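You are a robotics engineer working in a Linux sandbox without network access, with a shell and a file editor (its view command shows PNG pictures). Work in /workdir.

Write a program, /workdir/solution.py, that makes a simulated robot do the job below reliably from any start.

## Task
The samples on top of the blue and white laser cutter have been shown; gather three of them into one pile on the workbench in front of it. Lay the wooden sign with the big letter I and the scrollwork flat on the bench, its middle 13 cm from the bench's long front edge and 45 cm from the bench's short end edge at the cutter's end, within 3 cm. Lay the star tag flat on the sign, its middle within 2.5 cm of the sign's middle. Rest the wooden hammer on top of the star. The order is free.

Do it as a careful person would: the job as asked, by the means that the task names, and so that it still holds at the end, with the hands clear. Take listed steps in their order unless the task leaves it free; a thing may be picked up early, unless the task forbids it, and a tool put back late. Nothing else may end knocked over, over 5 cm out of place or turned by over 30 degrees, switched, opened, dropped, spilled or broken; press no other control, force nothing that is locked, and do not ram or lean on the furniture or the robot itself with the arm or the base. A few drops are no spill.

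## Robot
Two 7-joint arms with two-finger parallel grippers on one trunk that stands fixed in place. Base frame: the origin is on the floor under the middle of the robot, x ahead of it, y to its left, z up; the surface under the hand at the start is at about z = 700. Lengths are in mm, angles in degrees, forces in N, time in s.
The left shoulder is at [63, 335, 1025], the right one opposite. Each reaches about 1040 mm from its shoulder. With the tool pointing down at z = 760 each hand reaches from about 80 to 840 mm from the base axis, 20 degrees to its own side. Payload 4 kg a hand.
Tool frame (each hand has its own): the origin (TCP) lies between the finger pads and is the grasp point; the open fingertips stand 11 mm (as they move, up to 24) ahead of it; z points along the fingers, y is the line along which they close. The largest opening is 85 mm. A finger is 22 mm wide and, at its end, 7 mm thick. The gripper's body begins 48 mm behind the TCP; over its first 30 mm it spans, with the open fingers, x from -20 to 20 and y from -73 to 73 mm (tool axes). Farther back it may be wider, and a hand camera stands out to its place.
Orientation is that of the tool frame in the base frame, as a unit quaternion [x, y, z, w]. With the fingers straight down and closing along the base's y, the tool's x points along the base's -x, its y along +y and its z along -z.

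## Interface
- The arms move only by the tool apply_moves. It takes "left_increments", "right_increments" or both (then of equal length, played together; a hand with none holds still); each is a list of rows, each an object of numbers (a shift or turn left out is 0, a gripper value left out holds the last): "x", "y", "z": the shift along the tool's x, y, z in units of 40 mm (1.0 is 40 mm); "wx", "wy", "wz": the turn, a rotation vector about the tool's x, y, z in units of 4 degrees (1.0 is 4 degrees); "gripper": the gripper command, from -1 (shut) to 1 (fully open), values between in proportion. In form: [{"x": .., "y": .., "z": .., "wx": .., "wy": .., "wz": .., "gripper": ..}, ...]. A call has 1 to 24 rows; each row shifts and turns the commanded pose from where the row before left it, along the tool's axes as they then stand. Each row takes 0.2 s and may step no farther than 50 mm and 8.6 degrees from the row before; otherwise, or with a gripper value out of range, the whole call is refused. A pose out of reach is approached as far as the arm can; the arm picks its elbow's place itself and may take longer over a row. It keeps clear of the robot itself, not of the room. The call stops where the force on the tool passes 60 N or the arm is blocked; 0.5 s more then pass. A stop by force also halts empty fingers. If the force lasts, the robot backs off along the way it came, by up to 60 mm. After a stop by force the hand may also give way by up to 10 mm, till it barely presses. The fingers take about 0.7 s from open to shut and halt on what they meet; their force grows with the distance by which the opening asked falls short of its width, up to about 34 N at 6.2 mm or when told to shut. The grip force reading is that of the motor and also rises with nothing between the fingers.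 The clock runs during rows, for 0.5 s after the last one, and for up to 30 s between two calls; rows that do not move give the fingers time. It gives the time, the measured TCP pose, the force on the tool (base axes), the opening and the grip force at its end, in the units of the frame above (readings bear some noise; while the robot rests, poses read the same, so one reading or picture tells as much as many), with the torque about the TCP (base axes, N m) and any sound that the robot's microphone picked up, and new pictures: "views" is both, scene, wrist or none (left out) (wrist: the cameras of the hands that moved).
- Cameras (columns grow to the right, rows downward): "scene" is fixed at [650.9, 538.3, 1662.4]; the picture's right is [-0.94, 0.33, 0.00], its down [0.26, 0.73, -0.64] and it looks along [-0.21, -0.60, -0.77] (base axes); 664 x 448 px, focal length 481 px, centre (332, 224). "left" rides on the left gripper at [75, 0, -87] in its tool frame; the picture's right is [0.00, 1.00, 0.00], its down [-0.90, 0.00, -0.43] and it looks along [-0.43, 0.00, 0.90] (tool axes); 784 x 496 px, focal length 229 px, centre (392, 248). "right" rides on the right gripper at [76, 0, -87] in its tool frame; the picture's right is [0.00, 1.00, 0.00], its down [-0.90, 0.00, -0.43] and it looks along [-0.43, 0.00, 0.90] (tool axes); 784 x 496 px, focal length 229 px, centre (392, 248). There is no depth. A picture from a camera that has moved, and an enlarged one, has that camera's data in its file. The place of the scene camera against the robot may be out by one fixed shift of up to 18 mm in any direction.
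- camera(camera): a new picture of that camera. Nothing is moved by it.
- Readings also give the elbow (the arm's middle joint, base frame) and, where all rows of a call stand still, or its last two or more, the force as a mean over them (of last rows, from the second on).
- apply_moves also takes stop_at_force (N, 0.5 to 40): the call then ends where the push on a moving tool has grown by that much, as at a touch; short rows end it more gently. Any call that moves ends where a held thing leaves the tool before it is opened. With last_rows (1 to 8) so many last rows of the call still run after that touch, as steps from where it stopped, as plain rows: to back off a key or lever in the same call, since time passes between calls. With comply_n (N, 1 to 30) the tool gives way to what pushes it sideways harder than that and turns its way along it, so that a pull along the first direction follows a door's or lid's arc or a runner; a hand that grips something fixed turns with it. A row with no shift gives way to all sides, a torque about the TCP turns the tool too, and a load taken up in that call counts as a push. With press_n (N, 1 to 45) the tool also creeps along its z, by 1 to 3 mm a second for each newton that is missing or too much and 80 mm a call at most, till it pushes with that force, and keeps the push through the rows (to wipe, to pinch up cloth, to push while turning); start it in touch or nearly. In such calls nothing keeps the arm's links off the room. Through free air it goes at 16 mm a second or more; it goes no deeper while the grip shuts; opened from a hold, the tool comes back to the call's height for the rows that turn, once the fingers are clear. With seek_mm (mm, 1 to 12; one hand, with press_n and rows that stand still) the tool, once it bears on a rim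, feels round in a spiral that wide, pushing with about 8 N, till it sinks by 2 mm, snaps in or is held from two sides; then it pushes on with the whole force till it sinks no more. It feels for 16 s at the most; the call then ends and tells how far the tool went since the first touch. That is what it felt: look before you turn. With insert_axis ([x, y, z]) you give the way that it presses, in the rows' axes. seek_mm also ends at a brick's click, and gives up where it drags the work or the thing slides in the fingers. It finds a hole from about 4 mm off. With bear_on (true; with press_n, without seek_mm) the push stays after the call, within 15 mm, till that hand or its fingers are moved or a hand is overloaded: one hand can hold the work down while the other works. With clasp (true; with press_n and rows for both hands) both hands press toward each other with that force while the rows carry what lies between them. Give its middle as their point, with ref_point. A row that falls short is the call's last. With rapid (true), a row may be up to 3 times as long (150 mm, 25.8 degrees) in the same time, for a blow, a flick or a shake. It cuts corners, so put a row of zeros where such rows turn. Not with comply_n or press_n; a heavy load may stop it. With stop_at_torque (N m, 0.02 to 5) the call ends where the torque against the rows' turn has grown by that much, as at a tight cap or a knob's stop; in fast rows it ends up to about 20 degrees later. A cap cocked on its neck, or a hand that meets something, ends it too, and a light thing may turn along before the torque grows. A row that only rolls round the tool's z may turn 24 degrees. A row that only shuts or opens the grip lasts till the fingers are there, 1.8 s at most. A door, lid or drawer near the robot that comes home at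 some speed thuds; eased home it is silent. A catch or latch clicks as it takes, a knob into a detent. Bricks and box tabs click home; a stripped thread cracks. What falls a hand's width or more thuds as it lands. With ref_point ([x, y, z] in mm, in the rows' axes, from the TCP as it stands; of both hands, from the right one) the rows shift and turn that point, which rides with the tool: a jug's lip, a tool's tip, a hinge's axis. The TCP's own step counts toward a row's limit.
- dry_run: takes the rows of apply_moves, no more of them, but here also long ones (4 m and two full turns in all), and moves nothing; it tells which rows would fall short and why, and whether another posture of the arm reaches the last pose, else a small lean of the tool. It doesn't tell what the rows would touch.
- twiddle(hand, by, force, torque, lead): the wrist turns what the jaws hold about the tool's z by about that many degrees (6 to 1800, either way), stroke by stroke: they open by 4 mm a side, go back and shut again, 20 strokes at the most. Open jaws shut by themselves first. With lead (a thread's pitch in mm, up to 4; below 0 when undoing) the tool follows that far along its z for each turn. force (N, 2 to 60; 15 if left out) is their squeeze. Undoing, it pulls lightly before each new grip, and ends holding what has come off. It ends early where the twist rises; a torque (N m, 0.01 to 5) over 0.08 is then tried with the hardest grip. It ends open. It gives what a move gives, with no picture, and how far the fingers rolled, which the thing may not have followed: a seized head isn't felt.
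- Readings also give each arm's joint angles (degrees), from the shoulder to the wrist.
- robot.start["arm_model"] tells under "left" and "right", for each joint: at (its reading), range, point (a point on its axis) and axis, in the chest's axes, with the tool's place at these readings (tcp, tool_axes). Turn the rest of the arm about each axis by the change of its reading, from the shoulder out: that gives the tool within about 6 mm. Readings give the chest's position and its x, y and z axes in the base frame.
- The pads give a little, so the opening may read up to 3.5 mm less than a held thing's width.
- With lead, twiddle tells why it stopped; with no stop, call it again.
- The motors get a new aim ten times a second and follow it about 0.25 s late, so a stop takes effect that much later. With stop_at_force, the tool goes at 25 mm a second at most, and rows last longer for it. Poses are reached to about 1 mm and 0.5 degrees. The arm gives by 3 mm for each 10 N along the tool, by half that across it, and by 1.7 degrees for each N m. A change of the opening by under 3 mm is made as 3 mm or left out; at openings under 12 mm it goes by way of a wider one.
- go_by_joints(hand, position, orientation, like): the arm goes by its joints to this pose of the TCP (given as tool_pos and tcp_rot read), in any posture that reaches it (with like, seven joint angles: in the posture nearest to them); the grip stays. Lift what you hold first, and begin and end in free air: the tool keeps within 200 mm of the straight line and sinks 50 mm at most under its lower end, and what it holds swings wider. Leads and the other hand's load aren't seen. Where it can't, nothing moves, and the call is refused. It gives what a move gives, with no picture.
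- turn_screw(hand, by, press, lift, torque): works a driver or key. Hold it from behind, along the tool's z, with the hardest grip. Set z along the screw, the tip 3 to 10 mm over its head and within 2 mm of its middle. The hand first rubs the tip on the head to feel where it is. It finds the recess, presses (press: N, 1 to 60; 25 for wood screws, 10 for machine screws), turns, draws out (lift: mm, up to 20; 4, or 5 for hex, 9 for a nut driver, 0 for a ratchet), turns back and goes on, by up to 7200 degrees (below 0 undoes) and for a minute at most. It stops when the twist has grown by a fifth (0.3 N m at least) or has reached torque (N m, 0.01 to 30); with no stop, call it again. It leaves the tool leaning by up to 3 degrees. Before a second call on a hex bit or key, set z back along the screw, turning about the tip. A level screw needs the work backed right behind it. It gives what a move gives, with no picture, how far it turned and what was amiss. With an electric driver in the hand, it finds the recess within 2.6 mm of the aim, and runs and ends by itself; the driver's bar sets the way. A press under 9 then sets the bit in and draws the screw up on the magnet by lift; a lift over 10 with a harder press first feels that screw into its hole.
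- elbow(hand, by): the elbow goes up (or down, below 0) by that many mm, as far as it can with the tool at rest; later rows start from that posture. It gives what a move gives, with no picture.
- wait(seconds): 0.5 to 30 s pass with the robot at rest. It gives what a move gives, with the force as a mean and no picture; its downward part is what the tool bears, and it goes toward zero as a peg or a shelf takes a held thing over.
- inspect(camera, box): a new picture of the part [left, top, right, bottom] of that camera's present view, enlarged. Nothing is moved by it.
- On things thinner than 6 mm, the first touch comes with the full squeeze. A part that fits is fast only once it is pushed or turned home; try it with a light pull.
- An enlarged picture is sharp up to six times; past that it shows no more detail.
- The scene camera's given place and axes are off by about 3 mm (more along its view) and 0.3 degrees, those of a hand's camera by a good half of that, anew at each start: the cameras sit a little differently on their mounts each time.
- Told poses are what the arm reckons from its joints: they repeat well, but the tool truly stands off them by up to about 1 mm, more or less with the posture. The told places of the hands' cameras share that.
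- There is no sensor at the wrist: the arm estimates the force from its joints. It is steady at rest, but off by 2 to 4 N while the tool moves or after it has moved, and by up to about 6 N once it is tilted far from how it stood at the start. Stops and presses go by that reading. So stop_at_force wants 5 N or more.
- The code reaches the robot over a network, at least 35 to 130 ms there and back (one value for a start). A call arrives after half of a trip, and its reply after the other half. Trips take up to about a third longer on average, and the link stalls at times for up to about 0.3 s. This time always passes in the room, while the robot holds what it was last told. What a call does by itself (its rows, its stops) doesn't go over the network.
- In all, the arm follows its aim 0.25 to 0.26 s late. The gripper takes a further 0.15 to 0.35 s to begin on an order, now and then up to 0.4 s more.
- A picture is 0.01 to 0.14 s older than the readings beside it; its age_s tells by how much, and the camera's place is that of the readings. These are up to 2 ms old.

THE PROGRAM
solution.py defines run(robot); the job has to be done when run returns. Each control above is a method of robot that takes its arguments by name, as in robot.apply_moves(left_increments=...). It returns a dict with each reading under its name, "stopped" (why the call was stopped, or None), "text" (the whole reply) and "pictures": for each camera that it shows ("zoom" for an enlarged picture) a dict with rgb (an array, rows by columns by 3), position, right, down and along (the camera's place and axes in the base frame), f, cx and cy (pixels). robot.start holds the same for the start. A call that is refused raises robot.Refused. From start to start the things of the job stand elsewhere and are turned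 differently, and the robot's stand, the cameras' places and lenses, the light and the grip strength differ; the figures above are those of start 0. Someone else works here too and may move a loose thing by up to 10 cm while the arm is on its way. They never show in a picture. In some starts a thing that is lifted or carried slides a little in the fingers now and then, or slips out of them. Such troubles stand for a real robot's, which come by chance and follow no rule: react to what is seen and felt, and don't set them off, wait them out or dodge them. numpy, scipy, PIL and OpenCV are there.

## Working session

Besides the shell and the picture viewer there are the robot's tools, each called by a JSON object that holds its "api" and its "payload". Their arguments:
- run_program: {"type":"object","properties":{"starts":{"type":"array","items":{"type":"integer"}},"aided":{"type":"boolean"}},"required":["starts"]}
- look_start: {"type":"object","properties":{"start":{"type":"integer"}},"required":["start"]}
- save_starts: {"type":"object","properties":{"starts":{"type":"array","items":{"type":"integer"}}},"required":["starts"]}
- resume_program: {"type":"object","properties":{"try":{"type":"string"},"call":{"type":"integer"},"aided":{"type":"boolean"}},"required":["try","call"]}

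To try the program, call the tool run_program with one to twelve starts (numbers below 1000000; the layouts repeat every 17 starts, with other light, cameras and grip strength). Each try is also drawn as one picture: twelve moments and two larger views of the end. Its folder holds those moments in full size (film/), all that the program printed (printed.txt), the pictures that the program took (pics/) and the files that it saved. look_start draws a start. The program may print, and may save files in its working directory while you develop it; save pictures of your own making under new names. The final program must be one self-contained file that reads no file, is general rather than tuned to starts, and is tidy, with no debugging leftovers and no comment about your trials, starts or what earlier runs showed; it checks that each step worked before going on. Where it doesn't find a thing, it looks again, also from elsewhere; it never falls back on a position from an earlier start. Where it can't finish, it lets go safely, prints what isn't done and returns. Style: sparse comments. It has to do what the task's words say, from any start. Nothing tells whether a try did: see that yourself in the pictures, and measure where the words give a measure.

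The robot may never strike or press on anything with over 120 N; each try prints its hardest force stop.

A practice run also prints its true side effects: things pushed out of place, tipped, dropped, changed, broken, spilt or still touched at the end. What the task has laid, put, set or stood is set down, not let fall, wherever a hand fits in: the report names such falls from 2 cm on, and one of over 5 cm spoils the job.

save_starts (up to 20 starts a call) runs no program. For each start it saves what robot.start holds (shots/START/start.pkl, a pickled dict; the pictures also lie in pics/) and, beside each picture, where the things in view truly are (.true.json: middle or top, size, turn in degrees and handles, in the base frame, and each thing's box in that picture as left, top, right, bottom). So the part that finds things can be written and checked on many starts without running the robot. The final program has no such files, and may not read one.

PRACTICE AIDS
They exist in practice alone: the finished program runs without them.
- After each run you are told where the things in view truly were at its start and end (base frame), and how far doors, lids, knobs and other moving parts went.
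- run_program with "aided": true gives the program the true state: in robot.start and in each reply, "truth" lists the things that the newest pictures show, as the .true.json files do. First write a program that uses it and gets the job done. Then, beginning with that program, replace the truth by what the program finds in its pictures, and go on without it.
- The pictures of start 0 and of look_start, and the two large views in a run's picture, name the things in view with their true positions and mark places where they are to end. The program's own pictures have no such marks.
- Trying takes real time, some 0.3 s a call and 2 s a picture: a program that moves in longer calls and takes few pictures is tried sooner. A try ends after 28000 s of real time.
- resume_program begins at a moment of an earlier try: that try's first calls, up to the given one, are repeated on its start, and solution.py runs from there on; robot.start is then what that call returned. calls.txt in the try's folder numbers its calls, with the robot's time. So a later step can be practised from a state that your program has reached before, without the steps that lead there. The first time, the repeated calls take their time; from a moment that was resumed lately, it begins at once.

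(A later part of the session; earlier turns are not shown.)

```bash
cd /workdir && cp dev/final_v3.py solution.py && cut -c1-190 runs/034_start77/events.txt; cut -c1-150 runs/034_start77/trace.txt
```

```text
  0 187.8 measure_room top 950.0 goal [405.4 102.1 700. ] front 356 bare 239 mounts [array([0., 0., 0.]), array([0., 0., 0.])]
  0 187.8   options [('left', 1.3, (-15, 10)), ('right', 1.2, (15, 10))]
  3 192.2 look [594. 259. 700.] left yaw -15 lean 10
  3 192.2 search hammer: None
  3 192.2   options [('left', 1.8, (-60, 10)), ('right', 0.9, (30, 10))]
  6 196.0 look [437. 361. 700.] left yaw -60 lean 10
  6 196.0   options [('left', 0.4, (60, 0))]
 13 212.6 tip_over [463. 343. 793.] [0.78 0.63 0.  ] p [448.  330.9 840.3] w 85.1 g 0.1 F [-1.8 -0.1 -0.8]
 13 212.6   options [('left', 1.3, (75, 10)), ('right', 0.9, (30, 10))]
 16 215.1 look [437. 361. 700.] left yaw 75 lean 10
 16 215.1 search hammer: hammer [382.5 367.4 716.2] yaw -65.9 f-1 q 0.79/1.00 T [388.0, 371.0, 708.0] -66.0 179
 16 215.1   options [('left', 5.4, (0, 0)), ('right', 5.4, (180, 20))]
 17 215.1 plan hammer left turn 0 lean 0 roll -6 pickyaw -66 placeyaw -84 target [402.7 111.6 722. ] by 0
 20 224.1 recognise hammer [381.  368.  716.5] yaw -65.9 f-1 q 0.72/1.00 T [388.0, 371.0, 708.0] -66.0 179 d [-1.6  0.6  0.3]
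 27 233.3 pick True p [393.5 346.5 729.3] w 23.7 g 41.2 F [-2.5  0.3  0.9] off [-0.   0.3  4. ]
 30 238.2 carry True p [405.7  86.3 751.5] w 23.2 g 41.0 F [-2.   2.3 -2.1]
 33 242.6 put_down True p [405.6  87.  735.5] w 23.2 g 41.3 F [-0.3 -0.4 -0.9] off [0.2 0.2 1.2]
 36 246.3   options [('left', 1.3, (-90, 10)), ('right', 0.8, (0, 10))]
 39 249.4 look [403. 112. 700.] left yaw -90 lean 10
 39 249.4 recognise hammer [403.2 111.3 722.8] yaw -83.3 f-1 q 0.70/0.86 T [411.0, 112.0, 713.0] -84.0 179 d [ 0.6 -0.3  0.8]
 39 249.4 recognise star [403.6  95.5 705.7] yaw 24.3 f1 q 0.73/1.00 T [405.0, 102.0, 704.0] 12.0 0 d [-0.7 -1.2 -0.3]
 39 249.4 recognise sign [404.1  95.8 704.1] yaw 3.3 f1 q 0.74/0.91 T [404.0, 95.0, 701.0] -87.0 0 d [-0.3 -0.6  1.1]
 41 256.0 swing_to_rest left q [-24.  27.   2.  65.  -1.  88.  26.]
2 191.3 l p[494.1, 285.8, 857.5] q[ -1  26  -7 114   3  30   7] w85.1 g0.0 F[-0.8, -0.2, -0.1] 
3 192.2 l p[493.1, 285.7, 857.0] q[ -1  26  -7 114   3  30   8] w85.1 g0.0 F[-1.5, 0.0, -0.1] 
5 195.1 l p[385.2, 452.4, 857.2] q[-54  26 -31 121   5  36  81] w85.1 g0.2 F[-1.5, -0.4, -1.6] 
6 196.0 l p[385.3, 450.4, 857.2] q[-53  25 -31 121   5  36  81] w85.1 g0.1 F[-1.0, -0.2, -1.5] 
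8 200.7 l p[509.2, 380.8, 839.6] q[  2  34  13 102  -9  45 -45] w85.1 g0.1 F[-1.1, 1.0, -1.4] 
9 202.5 l p[508.7, 381.2, 839.4] q[  2  34  12 102  -9  45 -44] w0.0 g30.1 F[-0.8, 1.3, -2.2] 
10 207.9 l p[473.8, 351.9, 764.3] q[  4  39  10 113 -13  29 -45] w0.0 g30.2 F[-0.2, 0.3, -1.0] 
11 209.9 l p[447.3, 331.3, 765.6] q[  7  37  10 119 -14  25 -46] w0.0 g30.6 F[-0.2, 1.1, -1.3] 
12 211.0 l p[447.8, 331.1, 840.3] q[ 10  28  14 115 -10  38 -50] w0.0 g30.9 F[-1.7, -0.2, -0.8] 
13 212.6 l p[448.0, 330.9, 840.3] q[ 10  28  14 115 -10  38 -50] w85.1 g0.1 F[-1.8, -0.1, -0.8] 
15 214.1 l p[409.4, 261.5, 857.2] q[ 50  27  42 121 -12  39 -77] w85.1 g0.1 F[-2.0, 1.0, 0.4] 
16 215.1 l p[409.8, 260.6, 856.7] q[ 50  27  42 120 -12  39 -78] w85.1 g0.0 F[-1.8, 1.2, 0.0] 
18 221.3 l p[376.5, 387.3, 798.9] q[-16  31  -5 123   3  33  74] w85.1 g0.2 F[-2.5, -0.5, 0.0] 
19 223.1 l p[376.1, 386.4, 769.0] q[-16  35  -5 124   3  27  74] w85.1 g0.0 F[-2.7, 0.7, 0.9] 
20 224.1 l p[377.1, 386.8, 768.9] q[-16  35  -5 124   3  27  74] w85.1 g0.0 F[-3.2, 0.6, 0.2] 
21 225.5 l p[377.2, 386.9, 768.9] q[-16  35  -5 124   3  27  74] w49.9 g0.1 F[-3.2, 0.6, 0.3] 
22 226.4 l p[393.0, 345.6, 762.7] q[ -7  37  -3 122   1  27  69] w49.9 g0.0 F[-2.8, 0.5, -1.1] 
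23 228.1 l p[394.4, 346.5, 737.1] q[ -8  41  -4 122   1  23  70] w49.9 g0.1 F[-2.2, -0.9, 0.9] 
24 228.8 l p[393.2, 346.2, 737.0] q[ -8  40  -4 123   1  22  70] w49.9 g0.0 F[-2.0, -0.2, 0.5] 
25 231.1 l p[393.6, 346.4, 723.5] q[ -7  43  -3 122   1  21  69] w49.9 g0.1 F[-2.4, 0.3, 1.8] stopped in row 9 (left hand): the force on the tool chan
26 231.9 l p[393.4, 346.2, 728.0] q[ -7  42  -3 122   1  21  69] w49.9 g0.1 F[-2.6, -0.1, -0.8] 
27 233.3 l p[393.5, 346.5, 729.3] q[ -7  42  -3 123   1  21  69] w23.7 g41.2 F[-2.5, 0.3, 0.9] 
28 234.3 l p[390.2, 351.3, 729.9] q[ -8  41  -4 123   2  21  70] w23.7 g41.0 F[-2.6, -0.4, -0.7] 
29 235.4 l p[390.0, 351.4, 750.7] q[ -8  38  -4 123   2  24  70] w23.2 g41.1 F[-1.7, -0.8, -1.7] 
30 238.2 l p[405.7, 86.3, 751.5] q[ 34  42  -1 111   1  28  48] w23.2 g41.0 F[-2.0, 2.3, -2.1] 
31 239.0 l p[405.4, 86.3, 752.4] q[ 34  41  -1 111   1  28  48] w23.2 g41.0 F[-1.5, 2.1, -2.2] 
32 241.8 l p[405.7, 87.0, 734.9] q[ 34  44  -1 112   1  25  48] w23.2 g40.7 F[-0.3, -0.2, 0.4] stopped in row 11 (left hand): the force on the tool ch
33 242.6 l p[405.6, 87.0, 735.5] q[ 34  44  -1 112   1  25  48] w23.2 g41.3 F[-0.3, -0.4, -0.9] 
34 243.8 l p[405.7, 87.0, 735.5] q[ 34  44  -1 112   1  25  48] w49.9 g0.1 F[-0.4, -0.4, -0.1] 
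35 244.9 l p[405.4, 87.2, 766.0] q[ 34  40  -1 111   1  29  48] w49.9 g0.0 F[-0.3, -0.2, -1.4] 
36 246.3 l p[405.4, 87.2, 766.0] q[ 34  40  -1 111   1  29  48] w85.1 g0.0 F[-0.3, -0.3, -1.4] 
38 248.4 l p[402.5, 210.0, 828.2] q[ -1  28 -16 122  -5  29  82] w85.1 g0.0 F[-1.0, -0.8, -0.6] 
39 249.4 l p[402.8, 209.8, 827.7] q[ -1  28 -16 122  -5  29  81] w85.1 g0.2 F[-1.6, -0.8, -0.7] 
40 254.6 l p[515.0, 545.6, 1079.1] q[-17  27  15  66  -7  89  31] w85.1 g0.1 F[-2.0, 0.1, -1.1] 
41 256.0 l p[514.9, 545.2, 1080.3] q[-24  27   2  65  -1  88  26] w85.1 g0.0 F[-1.6, 1.8, -1.7] 
```

View /workdir/runs/034_start77/film.png

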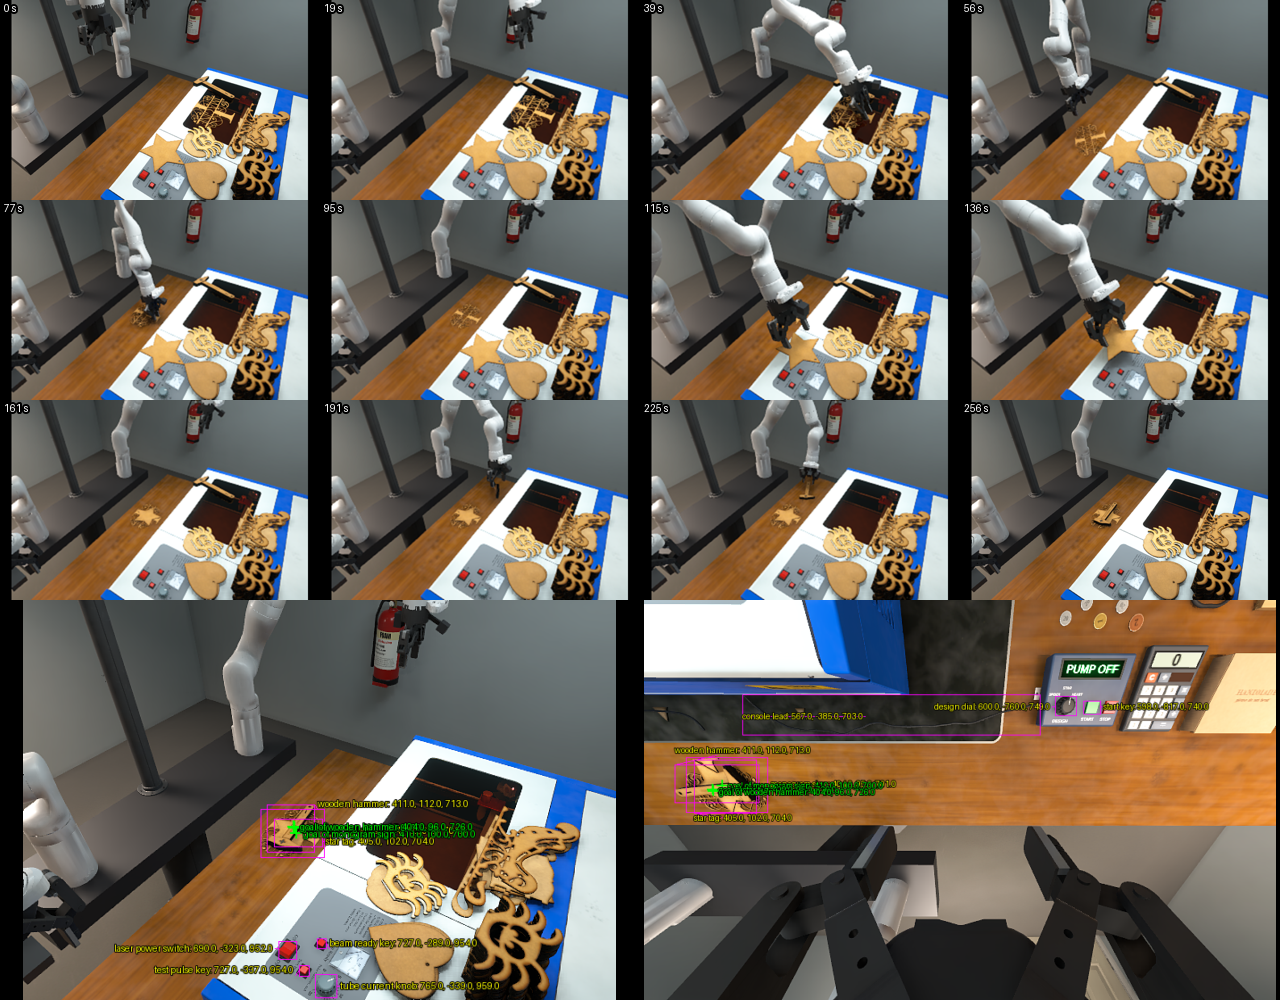

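```bash
cd /workdir && cat runs/034_start77/printed.txt; for f in runs/*/events.txt; do n=$(grep -c 'f-1' $f); if [ $n -gt 0 ]; then echo "$f $n: $(grep 'f-1' $f | awk '{print $3,$4}' | sort | uniq -c | tr '\n' ' ') LAST: $(grep -E 'recognise sign' $f | tail -1 | cut -c1-120)"; fi; done; grep -hE ' T \[.*\] -?[0-9.]+ (1[0-9][0-9]|[5-9][0-9])( |$)' runs/*/events.txt | wc -l;  grep -lE ' T \[.*\] -?[0-9.]+ (1[0-9][0-9]|[5-9][0-9])( |$)' runs/*/events.txt
```

```text
The pile is complete.
runs/014_start29/events.txt 1:       1 search hammer:  LAST:  80 140.3 recognise sign [313.1  92.2 703.4] yaw 61.5 f1 q 0.74/1.00 T [313.0, 94.0, 701.0] -28.0 0 d [-0.5 -2.2  0. ]
runs/016_start21/events.txt 3:       2 recognise hammer       1 search hammer:  LAST: 164 257.5 recognise sign [361.   91.3 703.3] yaw 26.3 f1 q 0.74/1.00 T [360.0, 91.0, 701.0] -64.0 0 d [1.9 2.4 0.1]
runs/016_start29/events.txt 8:       6 recognise sign       1 search hammer:       1 search sign:  LAST: 185 289.6 recognise sign [312.9  95.1 702.8] yaw 154.8 f-1 q 0.52/1.00 T [313.0, 95.0, 701.0] -115.0 180 d [ 0.5 -0.1  0
runs/017_start46/events.txt 1:       1 search hammer:  LAST: 118 188.5 recognise sign [317.4  89.1 703.1] yaw 64.0 f1 q 0.74/1.00 d [ 0.6 -1.5 -0.4]
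runs/020_start45/events.txt 1:       1 recognise hammer  LAST:  91 157.5 recognise sign [314.2 145.3 704.9] yaw 14.6 f1 q 0.77/1.00 T [312.0, 144.0, 701.0] -75.0 0 d [0.3 0.5 1.1]
runs/034_start77/events.txt 3:       2 recognise hammer       1 search hammer:  LAST:  39 249.4 recognise sign [404.1  95.8 704.1] yaw 3.3 f1 q 0.74/0.91 T [404.0, 95.0, 701.0] -87.0 0 d [-0.3 -0.6  1.1]
25
runs/016_start21/events.txt
runs/016_start29/events.txt
runs/016_start32/events.txt
runs/018_start10/events.txt
runs/034_start77/events.txt
```

```bash
cd /workdir && ls runs | awk -F_ '{print $1}' | uniq -c | tr '\n' ' '; echo; for f in runs/*/events.txt; do grep -H -E 'carry False|put_down False' $f | cut -c1-130; done
```

```text
      1 002       1 003       1 004       1 005       2 006       1 007       1 008       3 009       4 010       1 011       4 012       4 013      11 014       6 015       6 016      12 017       4 018      12 019       8 020       6 021       3 022      12 023       1 024       1 025       1 026       1 027       1 028       1 029       1 030       1 031       2 032      12 033       1 034 
runs/010_start19/events.txt: 21  39.2 carry False p [ 716.8    6.  1013.4] w 20.4 g 0.1 F [ 0.9  0.7 -0.9]
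runs/012_start19/events.txt: 48  96.9 carry False p [ 512.7 -166.9 1016.1] w 70.8 g 0.1 F [ 0.9  0.  -1.6]
runs/014_start25/events.txt: 47  92.9 carry False p [360.1  77.  771.5] w 71.2 g 0.1 F [1.3 0.7 0.5]
runs/014_start25/events.txt: 92 158.8 carry False p [425.3  92.9 937.3] w 0.0 g 18.0 F [ 0.5 -0.5  1.4]
runs/014_start26/events.txt: 46  88.0 carry False p [ 671.6 -225.5 1013.6] w 73.5 g 0.0 F [ 0.7 -1.  -0.5]
runs/014_start28/events.txt: 22  51.9 carry False p [336.2 192.  743.6] w 20.0 g 0.0 F [ 0.5 -1.6  2.4]
runs/014_start3/events.txt: 45  83.7 carry False p [ 585.4 -158.7 1014.3] w 70.8 g 0.0 F [ 0.9 -0.7 -1.6]
runs/017_start35/events.txt: 22  48.3 carry False p [ 706.4   79.4 1025.9] w 20.4 g 0.0 F [1.1 0.5 0.9]
runs/017_start35/events.txt: 42  79.1 carry False p [452.9 113.8 759.9] w 19.6 g 0.0 F [0.  1.6 2.3]
runs/017_start35/events.txt: 69 117.9 carry False p [ 454.  -116.1  778.2] w 19.6 g 0.5 F [0.6 2.3 0.5]
runs/017_start37/events.txt: 22  48.0 carry False p [ 604.7  140.  1024.9] w 19.6 g 0.1 F [-0.8  0.1  1.3]
runs/017_start37/events.txt: 43  80.0 carry False p [ 656.6  122.4 1015.3] w 19.6 g 0.1 F [-1.4  0.8 -1. ]
runs/017_start37/events.txt: 63 107.8 carry False p [386.2 177.5 837.1] w 19.6 g 0.1 F [-0.2  1.   0.2]
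runs/017_start37/events.txt: 82 131.4 carry False p [371.7 141.1 775. ] w 19.6 g 0.1 F [-1.  -1.   1.4]
runs/017_start37/events.txt:126 192.8 carry False p [313.4 131.7 735.1] w 73.2 g 0.1 F [-3.3  0.9  3. ]
runs/017_start46/events.txt: 69 122.8 carry False p [ 769.5  284.5 1022. ] w 0.0 g 33.9 F [-0.2  2.4 -0.1]
runs/017_start46/events.txt: 89 148.1 carry False p [ 670.1  234.  1025.5] w 0.0 g 34.6 F [3.1 0.2 3.6]
runs/018_start10/events.txt: 20  43.7 carry False p [767.8 105.8 979.5] w 19.1 g 0.1 F [ 1.4 -1.1  1. ]
runs/018_start10/events.txt: 40  70.7 carry False p [ 664.8  136.7 1024.4] w 20.5 g 0.0 F [ 2.6 -2.6  4.1]
runs/018_start10/events.txt: 84 137.1 carry False p [ 577.4  -80.  1013.5] w 74.2 g 0.0 F [ 0.7  1.7 -0.2]
runs/018_start12/events.txt: 76 135.1 carry False p [ 679.1  310.  1024.7] w 0.0 g 28.3 F [ 1.1 -0.1 -0.9]
runs/020_start35/events.txt: 81 149.3 carry False p [412.6 266.5 751.4] w 0.0 g 31.0 F [-0.5  3.1 -0.2]
runs/020_start46/events.txt: 22  47.2 carry False p [ 463.9  -29.7 1024.8] w 19.1 g 0.0 F [1.2 1.7 2.5]
runs/020_start46/events.txt: 67 116.4 carry False p [324.9 103.7 731.5] w 73.6 g 0.1 F [0.8 1.  0.6]
runs/020_start46/events.txt: 87 138.8 carry False p [324.5 105.2 732.1] w 81.7 g 0.3 F [3.9 0.3 2.4]
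runs/020_start48/events.txt: 22  48.1 carry False p [ 679.8  -32.5 1025.5] w 18.0 g 0.0 F [-3.2  1.8  2.2]
runs/020_start49/events.txt: 21  44.8 carry False p [766.3 134.  996.9] w 17.2 g 0.1 F [ 0.6  1.  -1.2]
runs/020_start51/events.txt: 22  46.2 carry False p [ 673.3   28.6 1026. ] w 19.6 g 0.0 F [ 3.8 -1.7 -0.6]
runs/020_start51/events.txt: 41  72.1 carry False p [ 735.    43.9 1030.2] w 20.5 g 0.0 F [1.9 0.2 0.3]
runs/021_start41/events.txt: 22  50.7 carry False p [400.6  -9.7 737.7] w 16.8 g 0.1 F [-0.8 -1.4  0.2]
runs/021_start56/events.txt:145 239.5 carry False p [355.8  70.7 744.5] w 73.9 g 0.0 F [-0.2 -0.4 -1. ]
runs/021_start56/events.txt:213 317.2 carry False p [ 373.  -237.5  750.5] w 0.0 g 26.9 F [-1.7  1.   0.8]
runs/022_start48/events.txt: 21  45.1 carry False p [ 811.     7.3 1025.7] w 16.8 g 0.0 F [-2.8  4.3 -1.9]
runs/022_start48/events.txt: 41  74.8 carry False p [467.8 -78.8 841.9] w 19.2 g 0.1 F [-3.1  0.3  0.3]
runs/022_start48/events.txt: 61 101.3 carry False p [466.1 -19.1 739.3] w 19.6 g 0.2 F [-0.8  2.2 -0.3]
runs/022_start48/events.txt: 81 128.5 carry False p [462.9  10.1 739.2] w 19.6 g 0.1 F [-3.   2.1  1.5]
runs/024_start65/events.txt: 21  44.6 carry False p [ 810.6    6.6 1025.8] w 19.9 g 0.0 F [ 0.3 -0.9  0.9]
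runs/024_start65/events.txt: 41  73.9 carry False p [494.7 -80.  938.9] w 19.7 g 0.2 F [0.9 0.7 1. ]
runs/024_start65/events.txt: 86 140.2 carry False p [ 579.  -210.3 1015.8] w 74.9 g 0.1 F [-1.1 -1.2  0.6]
runs/024_start65/events.txt:138 206.4 carry False p [398.  151.6 734.4] w 73.9 g 0.0 F [-1.1 -0.7  0.1]
runs/032_start59/events.txt: 90 158.4 carry False p [362.8  37.8 735.9] w 74.9 g 0.1 F [ 0.1  0.5 -0.3]
```

```bash
cd /workdir && for d in 016_start21 016_start29 016_start32 018_start10; do echo == $d $(tail -1 runs/$d/calls.txt); grep -E ' T \[.*\] -?[0-9.]+ (1[0-9][0-9]|[5-9][0-9])( |$)' runs/$d/events.txt | cut -c1-130 | (head -1; tail -1); tail -5 runs/$d/events.txt | cut -c1-130; done; printf 'def run(robot):\n    robot.wait(seconds=0.5)\n' > solution.py
```

```text
== 016_start21 166 265.0 s go_by_joints
 96 155.5 search star: star [284.2  28.6 703.6] yaw 31.5 f1 q 0.83/0.96 T [282.0, 36.0, 704.0] -172.0 178
164 257.5 look [367.  80. 701.] left yaw -105 lean 10
164 257.5 recognise hammer [368.   80.1 722.7] yaw 120.9 f-1 q 0.66/1.00 T [361.0, 76.0, 713.0] 120.0 179 d [ 0.6  0.4 -0.3]
164 257.5 recognise star [361.6  95.  705.5] yaw -59.1 f1 q 0.86/1.00 T [367.0, 98.0, 704.0] 97.0 180 d [ 1.8  2.4 -0.7]
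164 257.5 recognise sign [361.   91.3 703.3] yaw 26.3 f1 q 0.74/1.00 T [360.0, 91.0, 701.0] -64.0 0 d [1.9 2.4 0.1]
166 265.0 swing_to_rest left q [-24.  27.   2.  65.  -1.  88.  26.]
== 016_start29 188 298.0 s go_by_joints
 35  64.5 search sign: sign [273.6  75.2 702.5] yaw 160.8 f-1 q 0.55/0.97 T [274.0, 76.0, 701.0] -109.0 180
185 289.6 look [302.  84. 699.] left yaw -120 lean 10
185 289.6 recognise hammer [300.   82.4 721. ] yaw 46.8 f1 q 0.66/0.94 T [304.0, 77.0, 715.0] 48.0 0 d [-1.6 -1.7  0. ]
185 289.6 recognise star [312.4  95.2 704.6] yaw 11.4 f1 q 0.79/1.00 T [314.0, 88.0, 704.0] -145.0 0 d [ 0.7  0.  -0.2]
185 289.6 recognise sign [312.9  95.1 702.8] yaw 154.8 f-1 q 0.52/1.00 T [313.0, 95.0, 701.0] -115.0 180 d [ 0.5 -0.1  0. ]
188 298.0 swing_to_rest left q [-24.  26.   3.  66.  -1.  88.  26.]
== 016_start32 155 250.2 s go_by_joints
 79 132.1 search star: star [332.3 124.6 707.6] yaw 25.9 f1 q 0.92/0.93 T [336.0, 131.0, 704.0] 110.0 180
153 242.7 look [424. 138. 705.] left yaw 30 lean 10
153 242.7 recognise hammer [422.5 138.9 726.9] yaw -179.2 f1 q 0.72/1.00 T [421.0, 146.0, 715.0] -179.0 0 d [-1.5  0.6 -0.1]
153 242.7 recognise star [410.9 140.9 709.3] yaw 0.7 f1 q 0.83/1.00 T [417.0, 142.0, 704.0] 85.0 180 d [ 1.8  2.7 -0.5]
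153 242.7 recognise sign [400.4 135.8 704.3] yaw 2.7 f1 q 0.79/1.00 T [399.0, 135.0, 701.0] -87.0 0 d [1.6 2.6 0.2]
155 250.2 swing_to_rest left q [-24.  27.   3.  65.  -1.  88.  26.]
== 018_start10 144 241.8 s go_by_joints
 90 146.3 search star: star [ 479.2 -310.2  701.9] yaw 36.9 f1 q 0.86/1.00 T [476.0, -315.0, 705.0] -23.0 178
142 234.7 look [358. 132. 699.] left yaw 60 lean 10
142 234.7 recognise hammer [356.7 128.2 721.8] yaw 58.2 f1 q 0.63/0.87 T [362.0, 124.0, 715.0] 59.0 0 d [-1.4 -3.3  0.8]
142 234.7 recognise star [365.5 144.7 703.9] yaw -49.1 f1 q 0.89/1.00 T [358.0, 144.0, 704.0] -110.0 180 d [-0.5  0.4 -0.7]
142 234.7 recognise sign [362.8 139.9 703. ] yaw 63.4 f1 q 0.74/1.00 T [362.0, 140.0, 701.0] -27.0 0 d [-0.5 -0.   0.4]
144 241.8 swing_to_rest left q [-24.  27.   2.  66.  -1.  88.  27.]
```

{"api": "resume_program", "payload": {"try": "016_start21", "call": 166}}

```text
start 21: the program ran to its end; ended at 266 s after 1 calls; force stops 0; side effects: hammer tipped; monogram was dropped, not set down; hammer was dropped, not set down; star was dropped, not set down; monogram sign was let fall 22 cm into its place; picture: runs/035_start21/film.png
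truly, at the start (base frame, mm): monogram sign middle [719.0, 49.0, 951.0], turned -90.0 degrees; bench front top [360.0, -620.0, 700.0], turned -90.0 degrees; star tag middle [651.0, -224.0, 951.0], turned -90.0 degrees; wooden hammer middle [657.0, 253.0, 959.0], turned 39.0 degrees; laser power switch middle [640.0, -323.0, 952.0], turned to 11.0 degrees (shut -11.0, open 11.0); beam ready key middle [677.0, -289.0, 954.0], slid to -0.0 (shut 0.0, open 3.0)
truly, at the end (base frame, mm): monogram sign middle [360.0, 91.0, 701.0], turned -64.0 degrees; bench front top [360.0, -620.0, 700.0], turned -90.0 degrees; star tag middle [367.0, 98.0, 704.0], turned 97.0 degrees; wooden hammer middle [361.0, 76.0, 713.0], turned 120.0 degrees; laser power switch middle [640.0, -323.0, 952.0], turned to 11.0 degrees (shut -11.0, open 11.0); test pulse key middle [677.0, -337.0, 954.0], slid to -0.0 (shut 0.0, open 3.0); tube current knob middle [715.0, -339.0, 959.0], turned to 81.0 degrees (shut 0.0, open 270.0); beam ready key middle [677.0, -289.0, 954.0], slid to -0.0 (shut 0.0, open 3.0); design dial middle [550.0, -760.0, 749.0], turned to 50.0 degrees (shut 0.0, open 100.0); white string middle [539.0, 397.0, 701.0]; console lead middle [517.0, -385.0, 703.0]; plywood pumpkin face middle [905.0, -355.0, 1041.0], turned -99.0 degrees; heart tag middle [787.0, -242.0, 960.0], turned -90.0 degrees; pumpkin face cutout middle [906.0, -353.0, 1030.0], turned -98.0 degrees; pumpkin face cutout middle [906.0, -353.0, 1027.0], turned -97.0 degrees; pumpkin face cutout middle [906.0, -349.0, 1038.0], turned -98.0 degrees
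truly, parts that move: laser power switch turns from -11 (shut) to 11 (open) degrees: 11 at the start, 11 to 11 on the way, 11 at the end; beam ready key slides from 0 (shut) to 3 (open) mm: -0 at the start, -0 to -0 on the way, -0 at the end; test pulse key slides from 0 (shut) to 3 (open) mm: -0 at the start, -0 to -0 on the way, -0 at the end; tube current knob turns from 0 (shut) to 270 (open) degrees: 81 at the start, 81 to 81 on the way, 81 at the end; design dial turns from 0 (shut) to 100 (open) degrees: 50 at the start, 50 to 50 on the way, 50 at the end; laser lid turns from 0 (shut) to 100 (open) degrees: -0 at the start, -0 to -0 on the way, -0 at the end
```

{"api": "resume_program", "payload": {"try": "016_start29", "call": 188}}

```text
start 29: the program ran to its end; ended at 299 s after 1 calls; force stops 0; side effects: monogram was dropped, not set down; monogram sign was let fall 23 cm into its place; picture: runs/036_start29/film.png
truly, at the start (base frame, mm): monogram sign middle [656.0, 87.0, 951.0], turned -90.0 degrees; bench front top [310.0, -620.0, 700.0], turned -90.0 degrees; star tag middle [601.0, -224.0, 951.0], turned -90.0 degrees; wooden hammer middle [752.0, 285.0, 959.0], turned -13.0 degrees; laser lid middle [672.0, 103.0, 945.0], turned to -0.0 degrees (shut 0.0, open 100.0); pumpkin tag middle [690.0, -125.0, 951.0], turned -90.0 degrees; spider cutout middle [698.0, -109.0, 957.0], turned -36.0 degrees; spider cutout middle [697.0, -113.0, 954.0], turned -38.0 degrees; laser power switch middle [590.0, -323.0, 952.0], turned to 11.0 degrees (shut -11.0, open 11.0); beam ready key middle [627.0, -289.0, 954.0], slid to -0.0 (shut 0.0, open 3.0); spare lead middle [486.0, 150.0, 703.0]; test pulse key middle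 [627.0, -337.0, 954.0], slid to -0.0 (shut 0.0, open 3.0); board scrap middle [483.0, 134.0, 701.0], turned -90.0 degrees
truly, at the end (base frame, mm): monogram sign middle [313.0, 95.0, 701.0], turned -115.0 degrees; bench front top [310.0, -620.0, 700.0], turned -90.0 degrees; star tag middle [314.0, 88.0, 704.0], turned -145.0 degrees; wooden hammer middle [304.0, 77.0, 715.0], turned 48.0 degrees; laser power switch middle [590.0, -323.0, 952.0], turned to 11.0 degrees (shut -11.0, open 11.0); test pulse key middle [627.0, -337.0, 954.0], slid to -0.0 (shut 0.0, open 3.0); tube current knob middle [665.0, -339.0, 959.0], turned to 81.0 degrees (shut 0.0, open 270.0); beam ready key middle [627.0, -289.0, 954.0], slid to -0.0 (shut 0.0, open 3.0); plywood pumpkin face middle [855.0, -355.0, 1041.0], turned -99.0 degrees; pumpkin face cutout middle [856.0, -353.0, 1033.0], turned -98.0 degrees; pumpkin face cutout middle [856.0, -353.0, 1030.0], turned -98.0 degrees; pumpkin face cutout middle [856.0, -353.0, 1027.0], turned -97.0 degrees; pumpkin face cutout middle [856.0, -349.0, 1038.0], turned -98.0 degrees; pumpkin face cutout middle [856.0, -353.0, 1024.0], turned -98.0 degrees; pumpkin face cutout middle [856.0, -349.0, 1036.0], turned -98.0 degrees; pumpkin face cutout middle [856.0, -352.0, 1021.0], turned -98.0 degrees
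truly, parts that move: laser lid turns from 0 (shut) to 100 (open) degrees: -0 at the start, -0 to -0 on the way, -0 at the end; laser power switch turns from -11 (shut) to 11 (open) degrees: 11 at the start, 11 to 11 on the way, 11 at the end; beam ready key slides from 0 (shut) to 3 (open) mm: -0 at the start, -0 to -0 on the way, -0 at the end; test pulse key slides from 0 (shut) to 3 (open) mm: -0 at the start, -0 to -0 on the way, -0 at the end; tube current knob turns from 0 (shut) to 270 (open) degrees: 81 at the start, 81 to 81 on the way, 81 at the end
```

{"api": "resume_program", "payload": {"try": "018_start10", "call": 144}}

```text
start 10: the program ran to its end; ended at 245 s after 1 calls; force stops 0; side effects: none; picture: runs/037_start10/film.png
truly, at the start (base frame, mm): monogram sign middle [719.0, 99.0, 951.0], turned -90.0 degrees; bench front top [360.0, -570.0, 700.0], turned -90.0 degrees; star tag middle [651.0, -174.0, 951.0], turned -90.0 degrees; wooden hammer middle [789.0, 339.0, 959.0], turned 20.0 degrees; laser power switch middle [640.0, -273.0, 952.0], turned to 11.0 degrees (shut -11.0, open 11.0); beam ready key middle [677.0, -239.0, 954.0], slid to -0.0 (shut 0.0, open 3.0); pumpkin tag middle [740.0, -75.0, 951.0], turned -90.0 degrees; spider cutout middle [748.0, -59.0, 957.0], turned -36.0 degrees; spider cutout middle [747.0, -63.0, 954.0], turned -38.0 degrees; test pulse key middle [677.0, -287.0, 954.0], slid to -0.0 (shut 0.0, open 3.0); tube current knob middle [715.0, -289.0, 959.0], turned to 81.0 degrees (shut 0.0, open 270.0); heart tag middle [787.0, -192.0, 960.0], turned -90.0 degrees; heart tag middle [789.0, -186.0, 957.0], turned -87.0 degrees; heart tag middle [789.0, -186.0, 954.0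], turned -87.0 degrees; heart tag middle [790.0, -186.0, 951.0], turned -87.0 degrees; laser lid middle [722.0, 153.0, 945.0], turned to -0.0 degrees (shut 0.0, open 100.0)
truly, at the end (base frame, mm): monogram sign middle [362.0, 140.0, 701.0], turned -27.0 degrees; bench front top [360.0, -570.0, 700.0], turned -90.0 degrees; star tag middle [478.0, -315.0, 705.0], turned -23.0 degrees; wooden hammer middle [362.0, 124.0, 712.0], turned 59.0 degrees; laser power switch middle [640.0, -273.0, 952.0], turned to 11.0 degrees (shut -11.0, open 11.0); test pulse key middle [677.0, -287.0, 954.0], slid to -0.0 (shut 0.0, open 3.0); tube current knob middle [715.0, -289.0, 959.0], turned to 81.0 degrees (shut 0.0, open 270.0); design dial middle [550.0, -710.0, 749.0], turned to 50.0 degrees (shut 0.0, open 100.0); white string middle [539.0, 447.0, 701.0]; start key middle [548.0, -767.0, 740.0], slid to -0.0 (shut 0.0, open 3.0); stop key middle [548.0, -805.0, 740.0], slid to -0.0 (shut 0.0, open 3.0); console lead middle [518.0, -338.0, 703.0]; pump switch middle [802.0, -771.0, 839.0], turned to -11.0 degrees (shut -11.0, open 11.0); coin middle [700.0, -695.0, 701.0], turned -90.0 degrees
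truly, parts that move: laser power switch turns from -11 (shut) to 11 (open) degrees: 11 at the start, 11 to 11 on the way, 11 at the end; beam ready key slides from 0 (shut) to 3 (open) mm: -0 at the start, -0 to -0 on the way, -0 at the end; test pulse key slides from 0 (shut) to 3 (open) mm: -0 at the start, -0 to -0 on the way, -0 at the end; tube current knob turns from 0 (shut) to 270 (open) degrees: 81 at the start, 81 to 81 on the way, 81 at the end; laser lid turns from 0 (shut) to 100 (open) degrees: -0 at the start, -0 to -0 on the way, -0 at the end; design dial turns from 0 (shut) to 100 (open) degrees: 50 at the start, 50 to 50 on the way, 50 at the end; start key slides from 0 (shut) to 3 (open) mm: -0 at the start, -0 to -0 on the way, -0 at the end; stop key slides from 0 (shut) to 3 (open) mm: -0 at the start, -0 to -0 on the way, -0 at the end
```

```bash
cd /workdir && cp dev/final_v3.py solution.py
```

```text
(no output)
```

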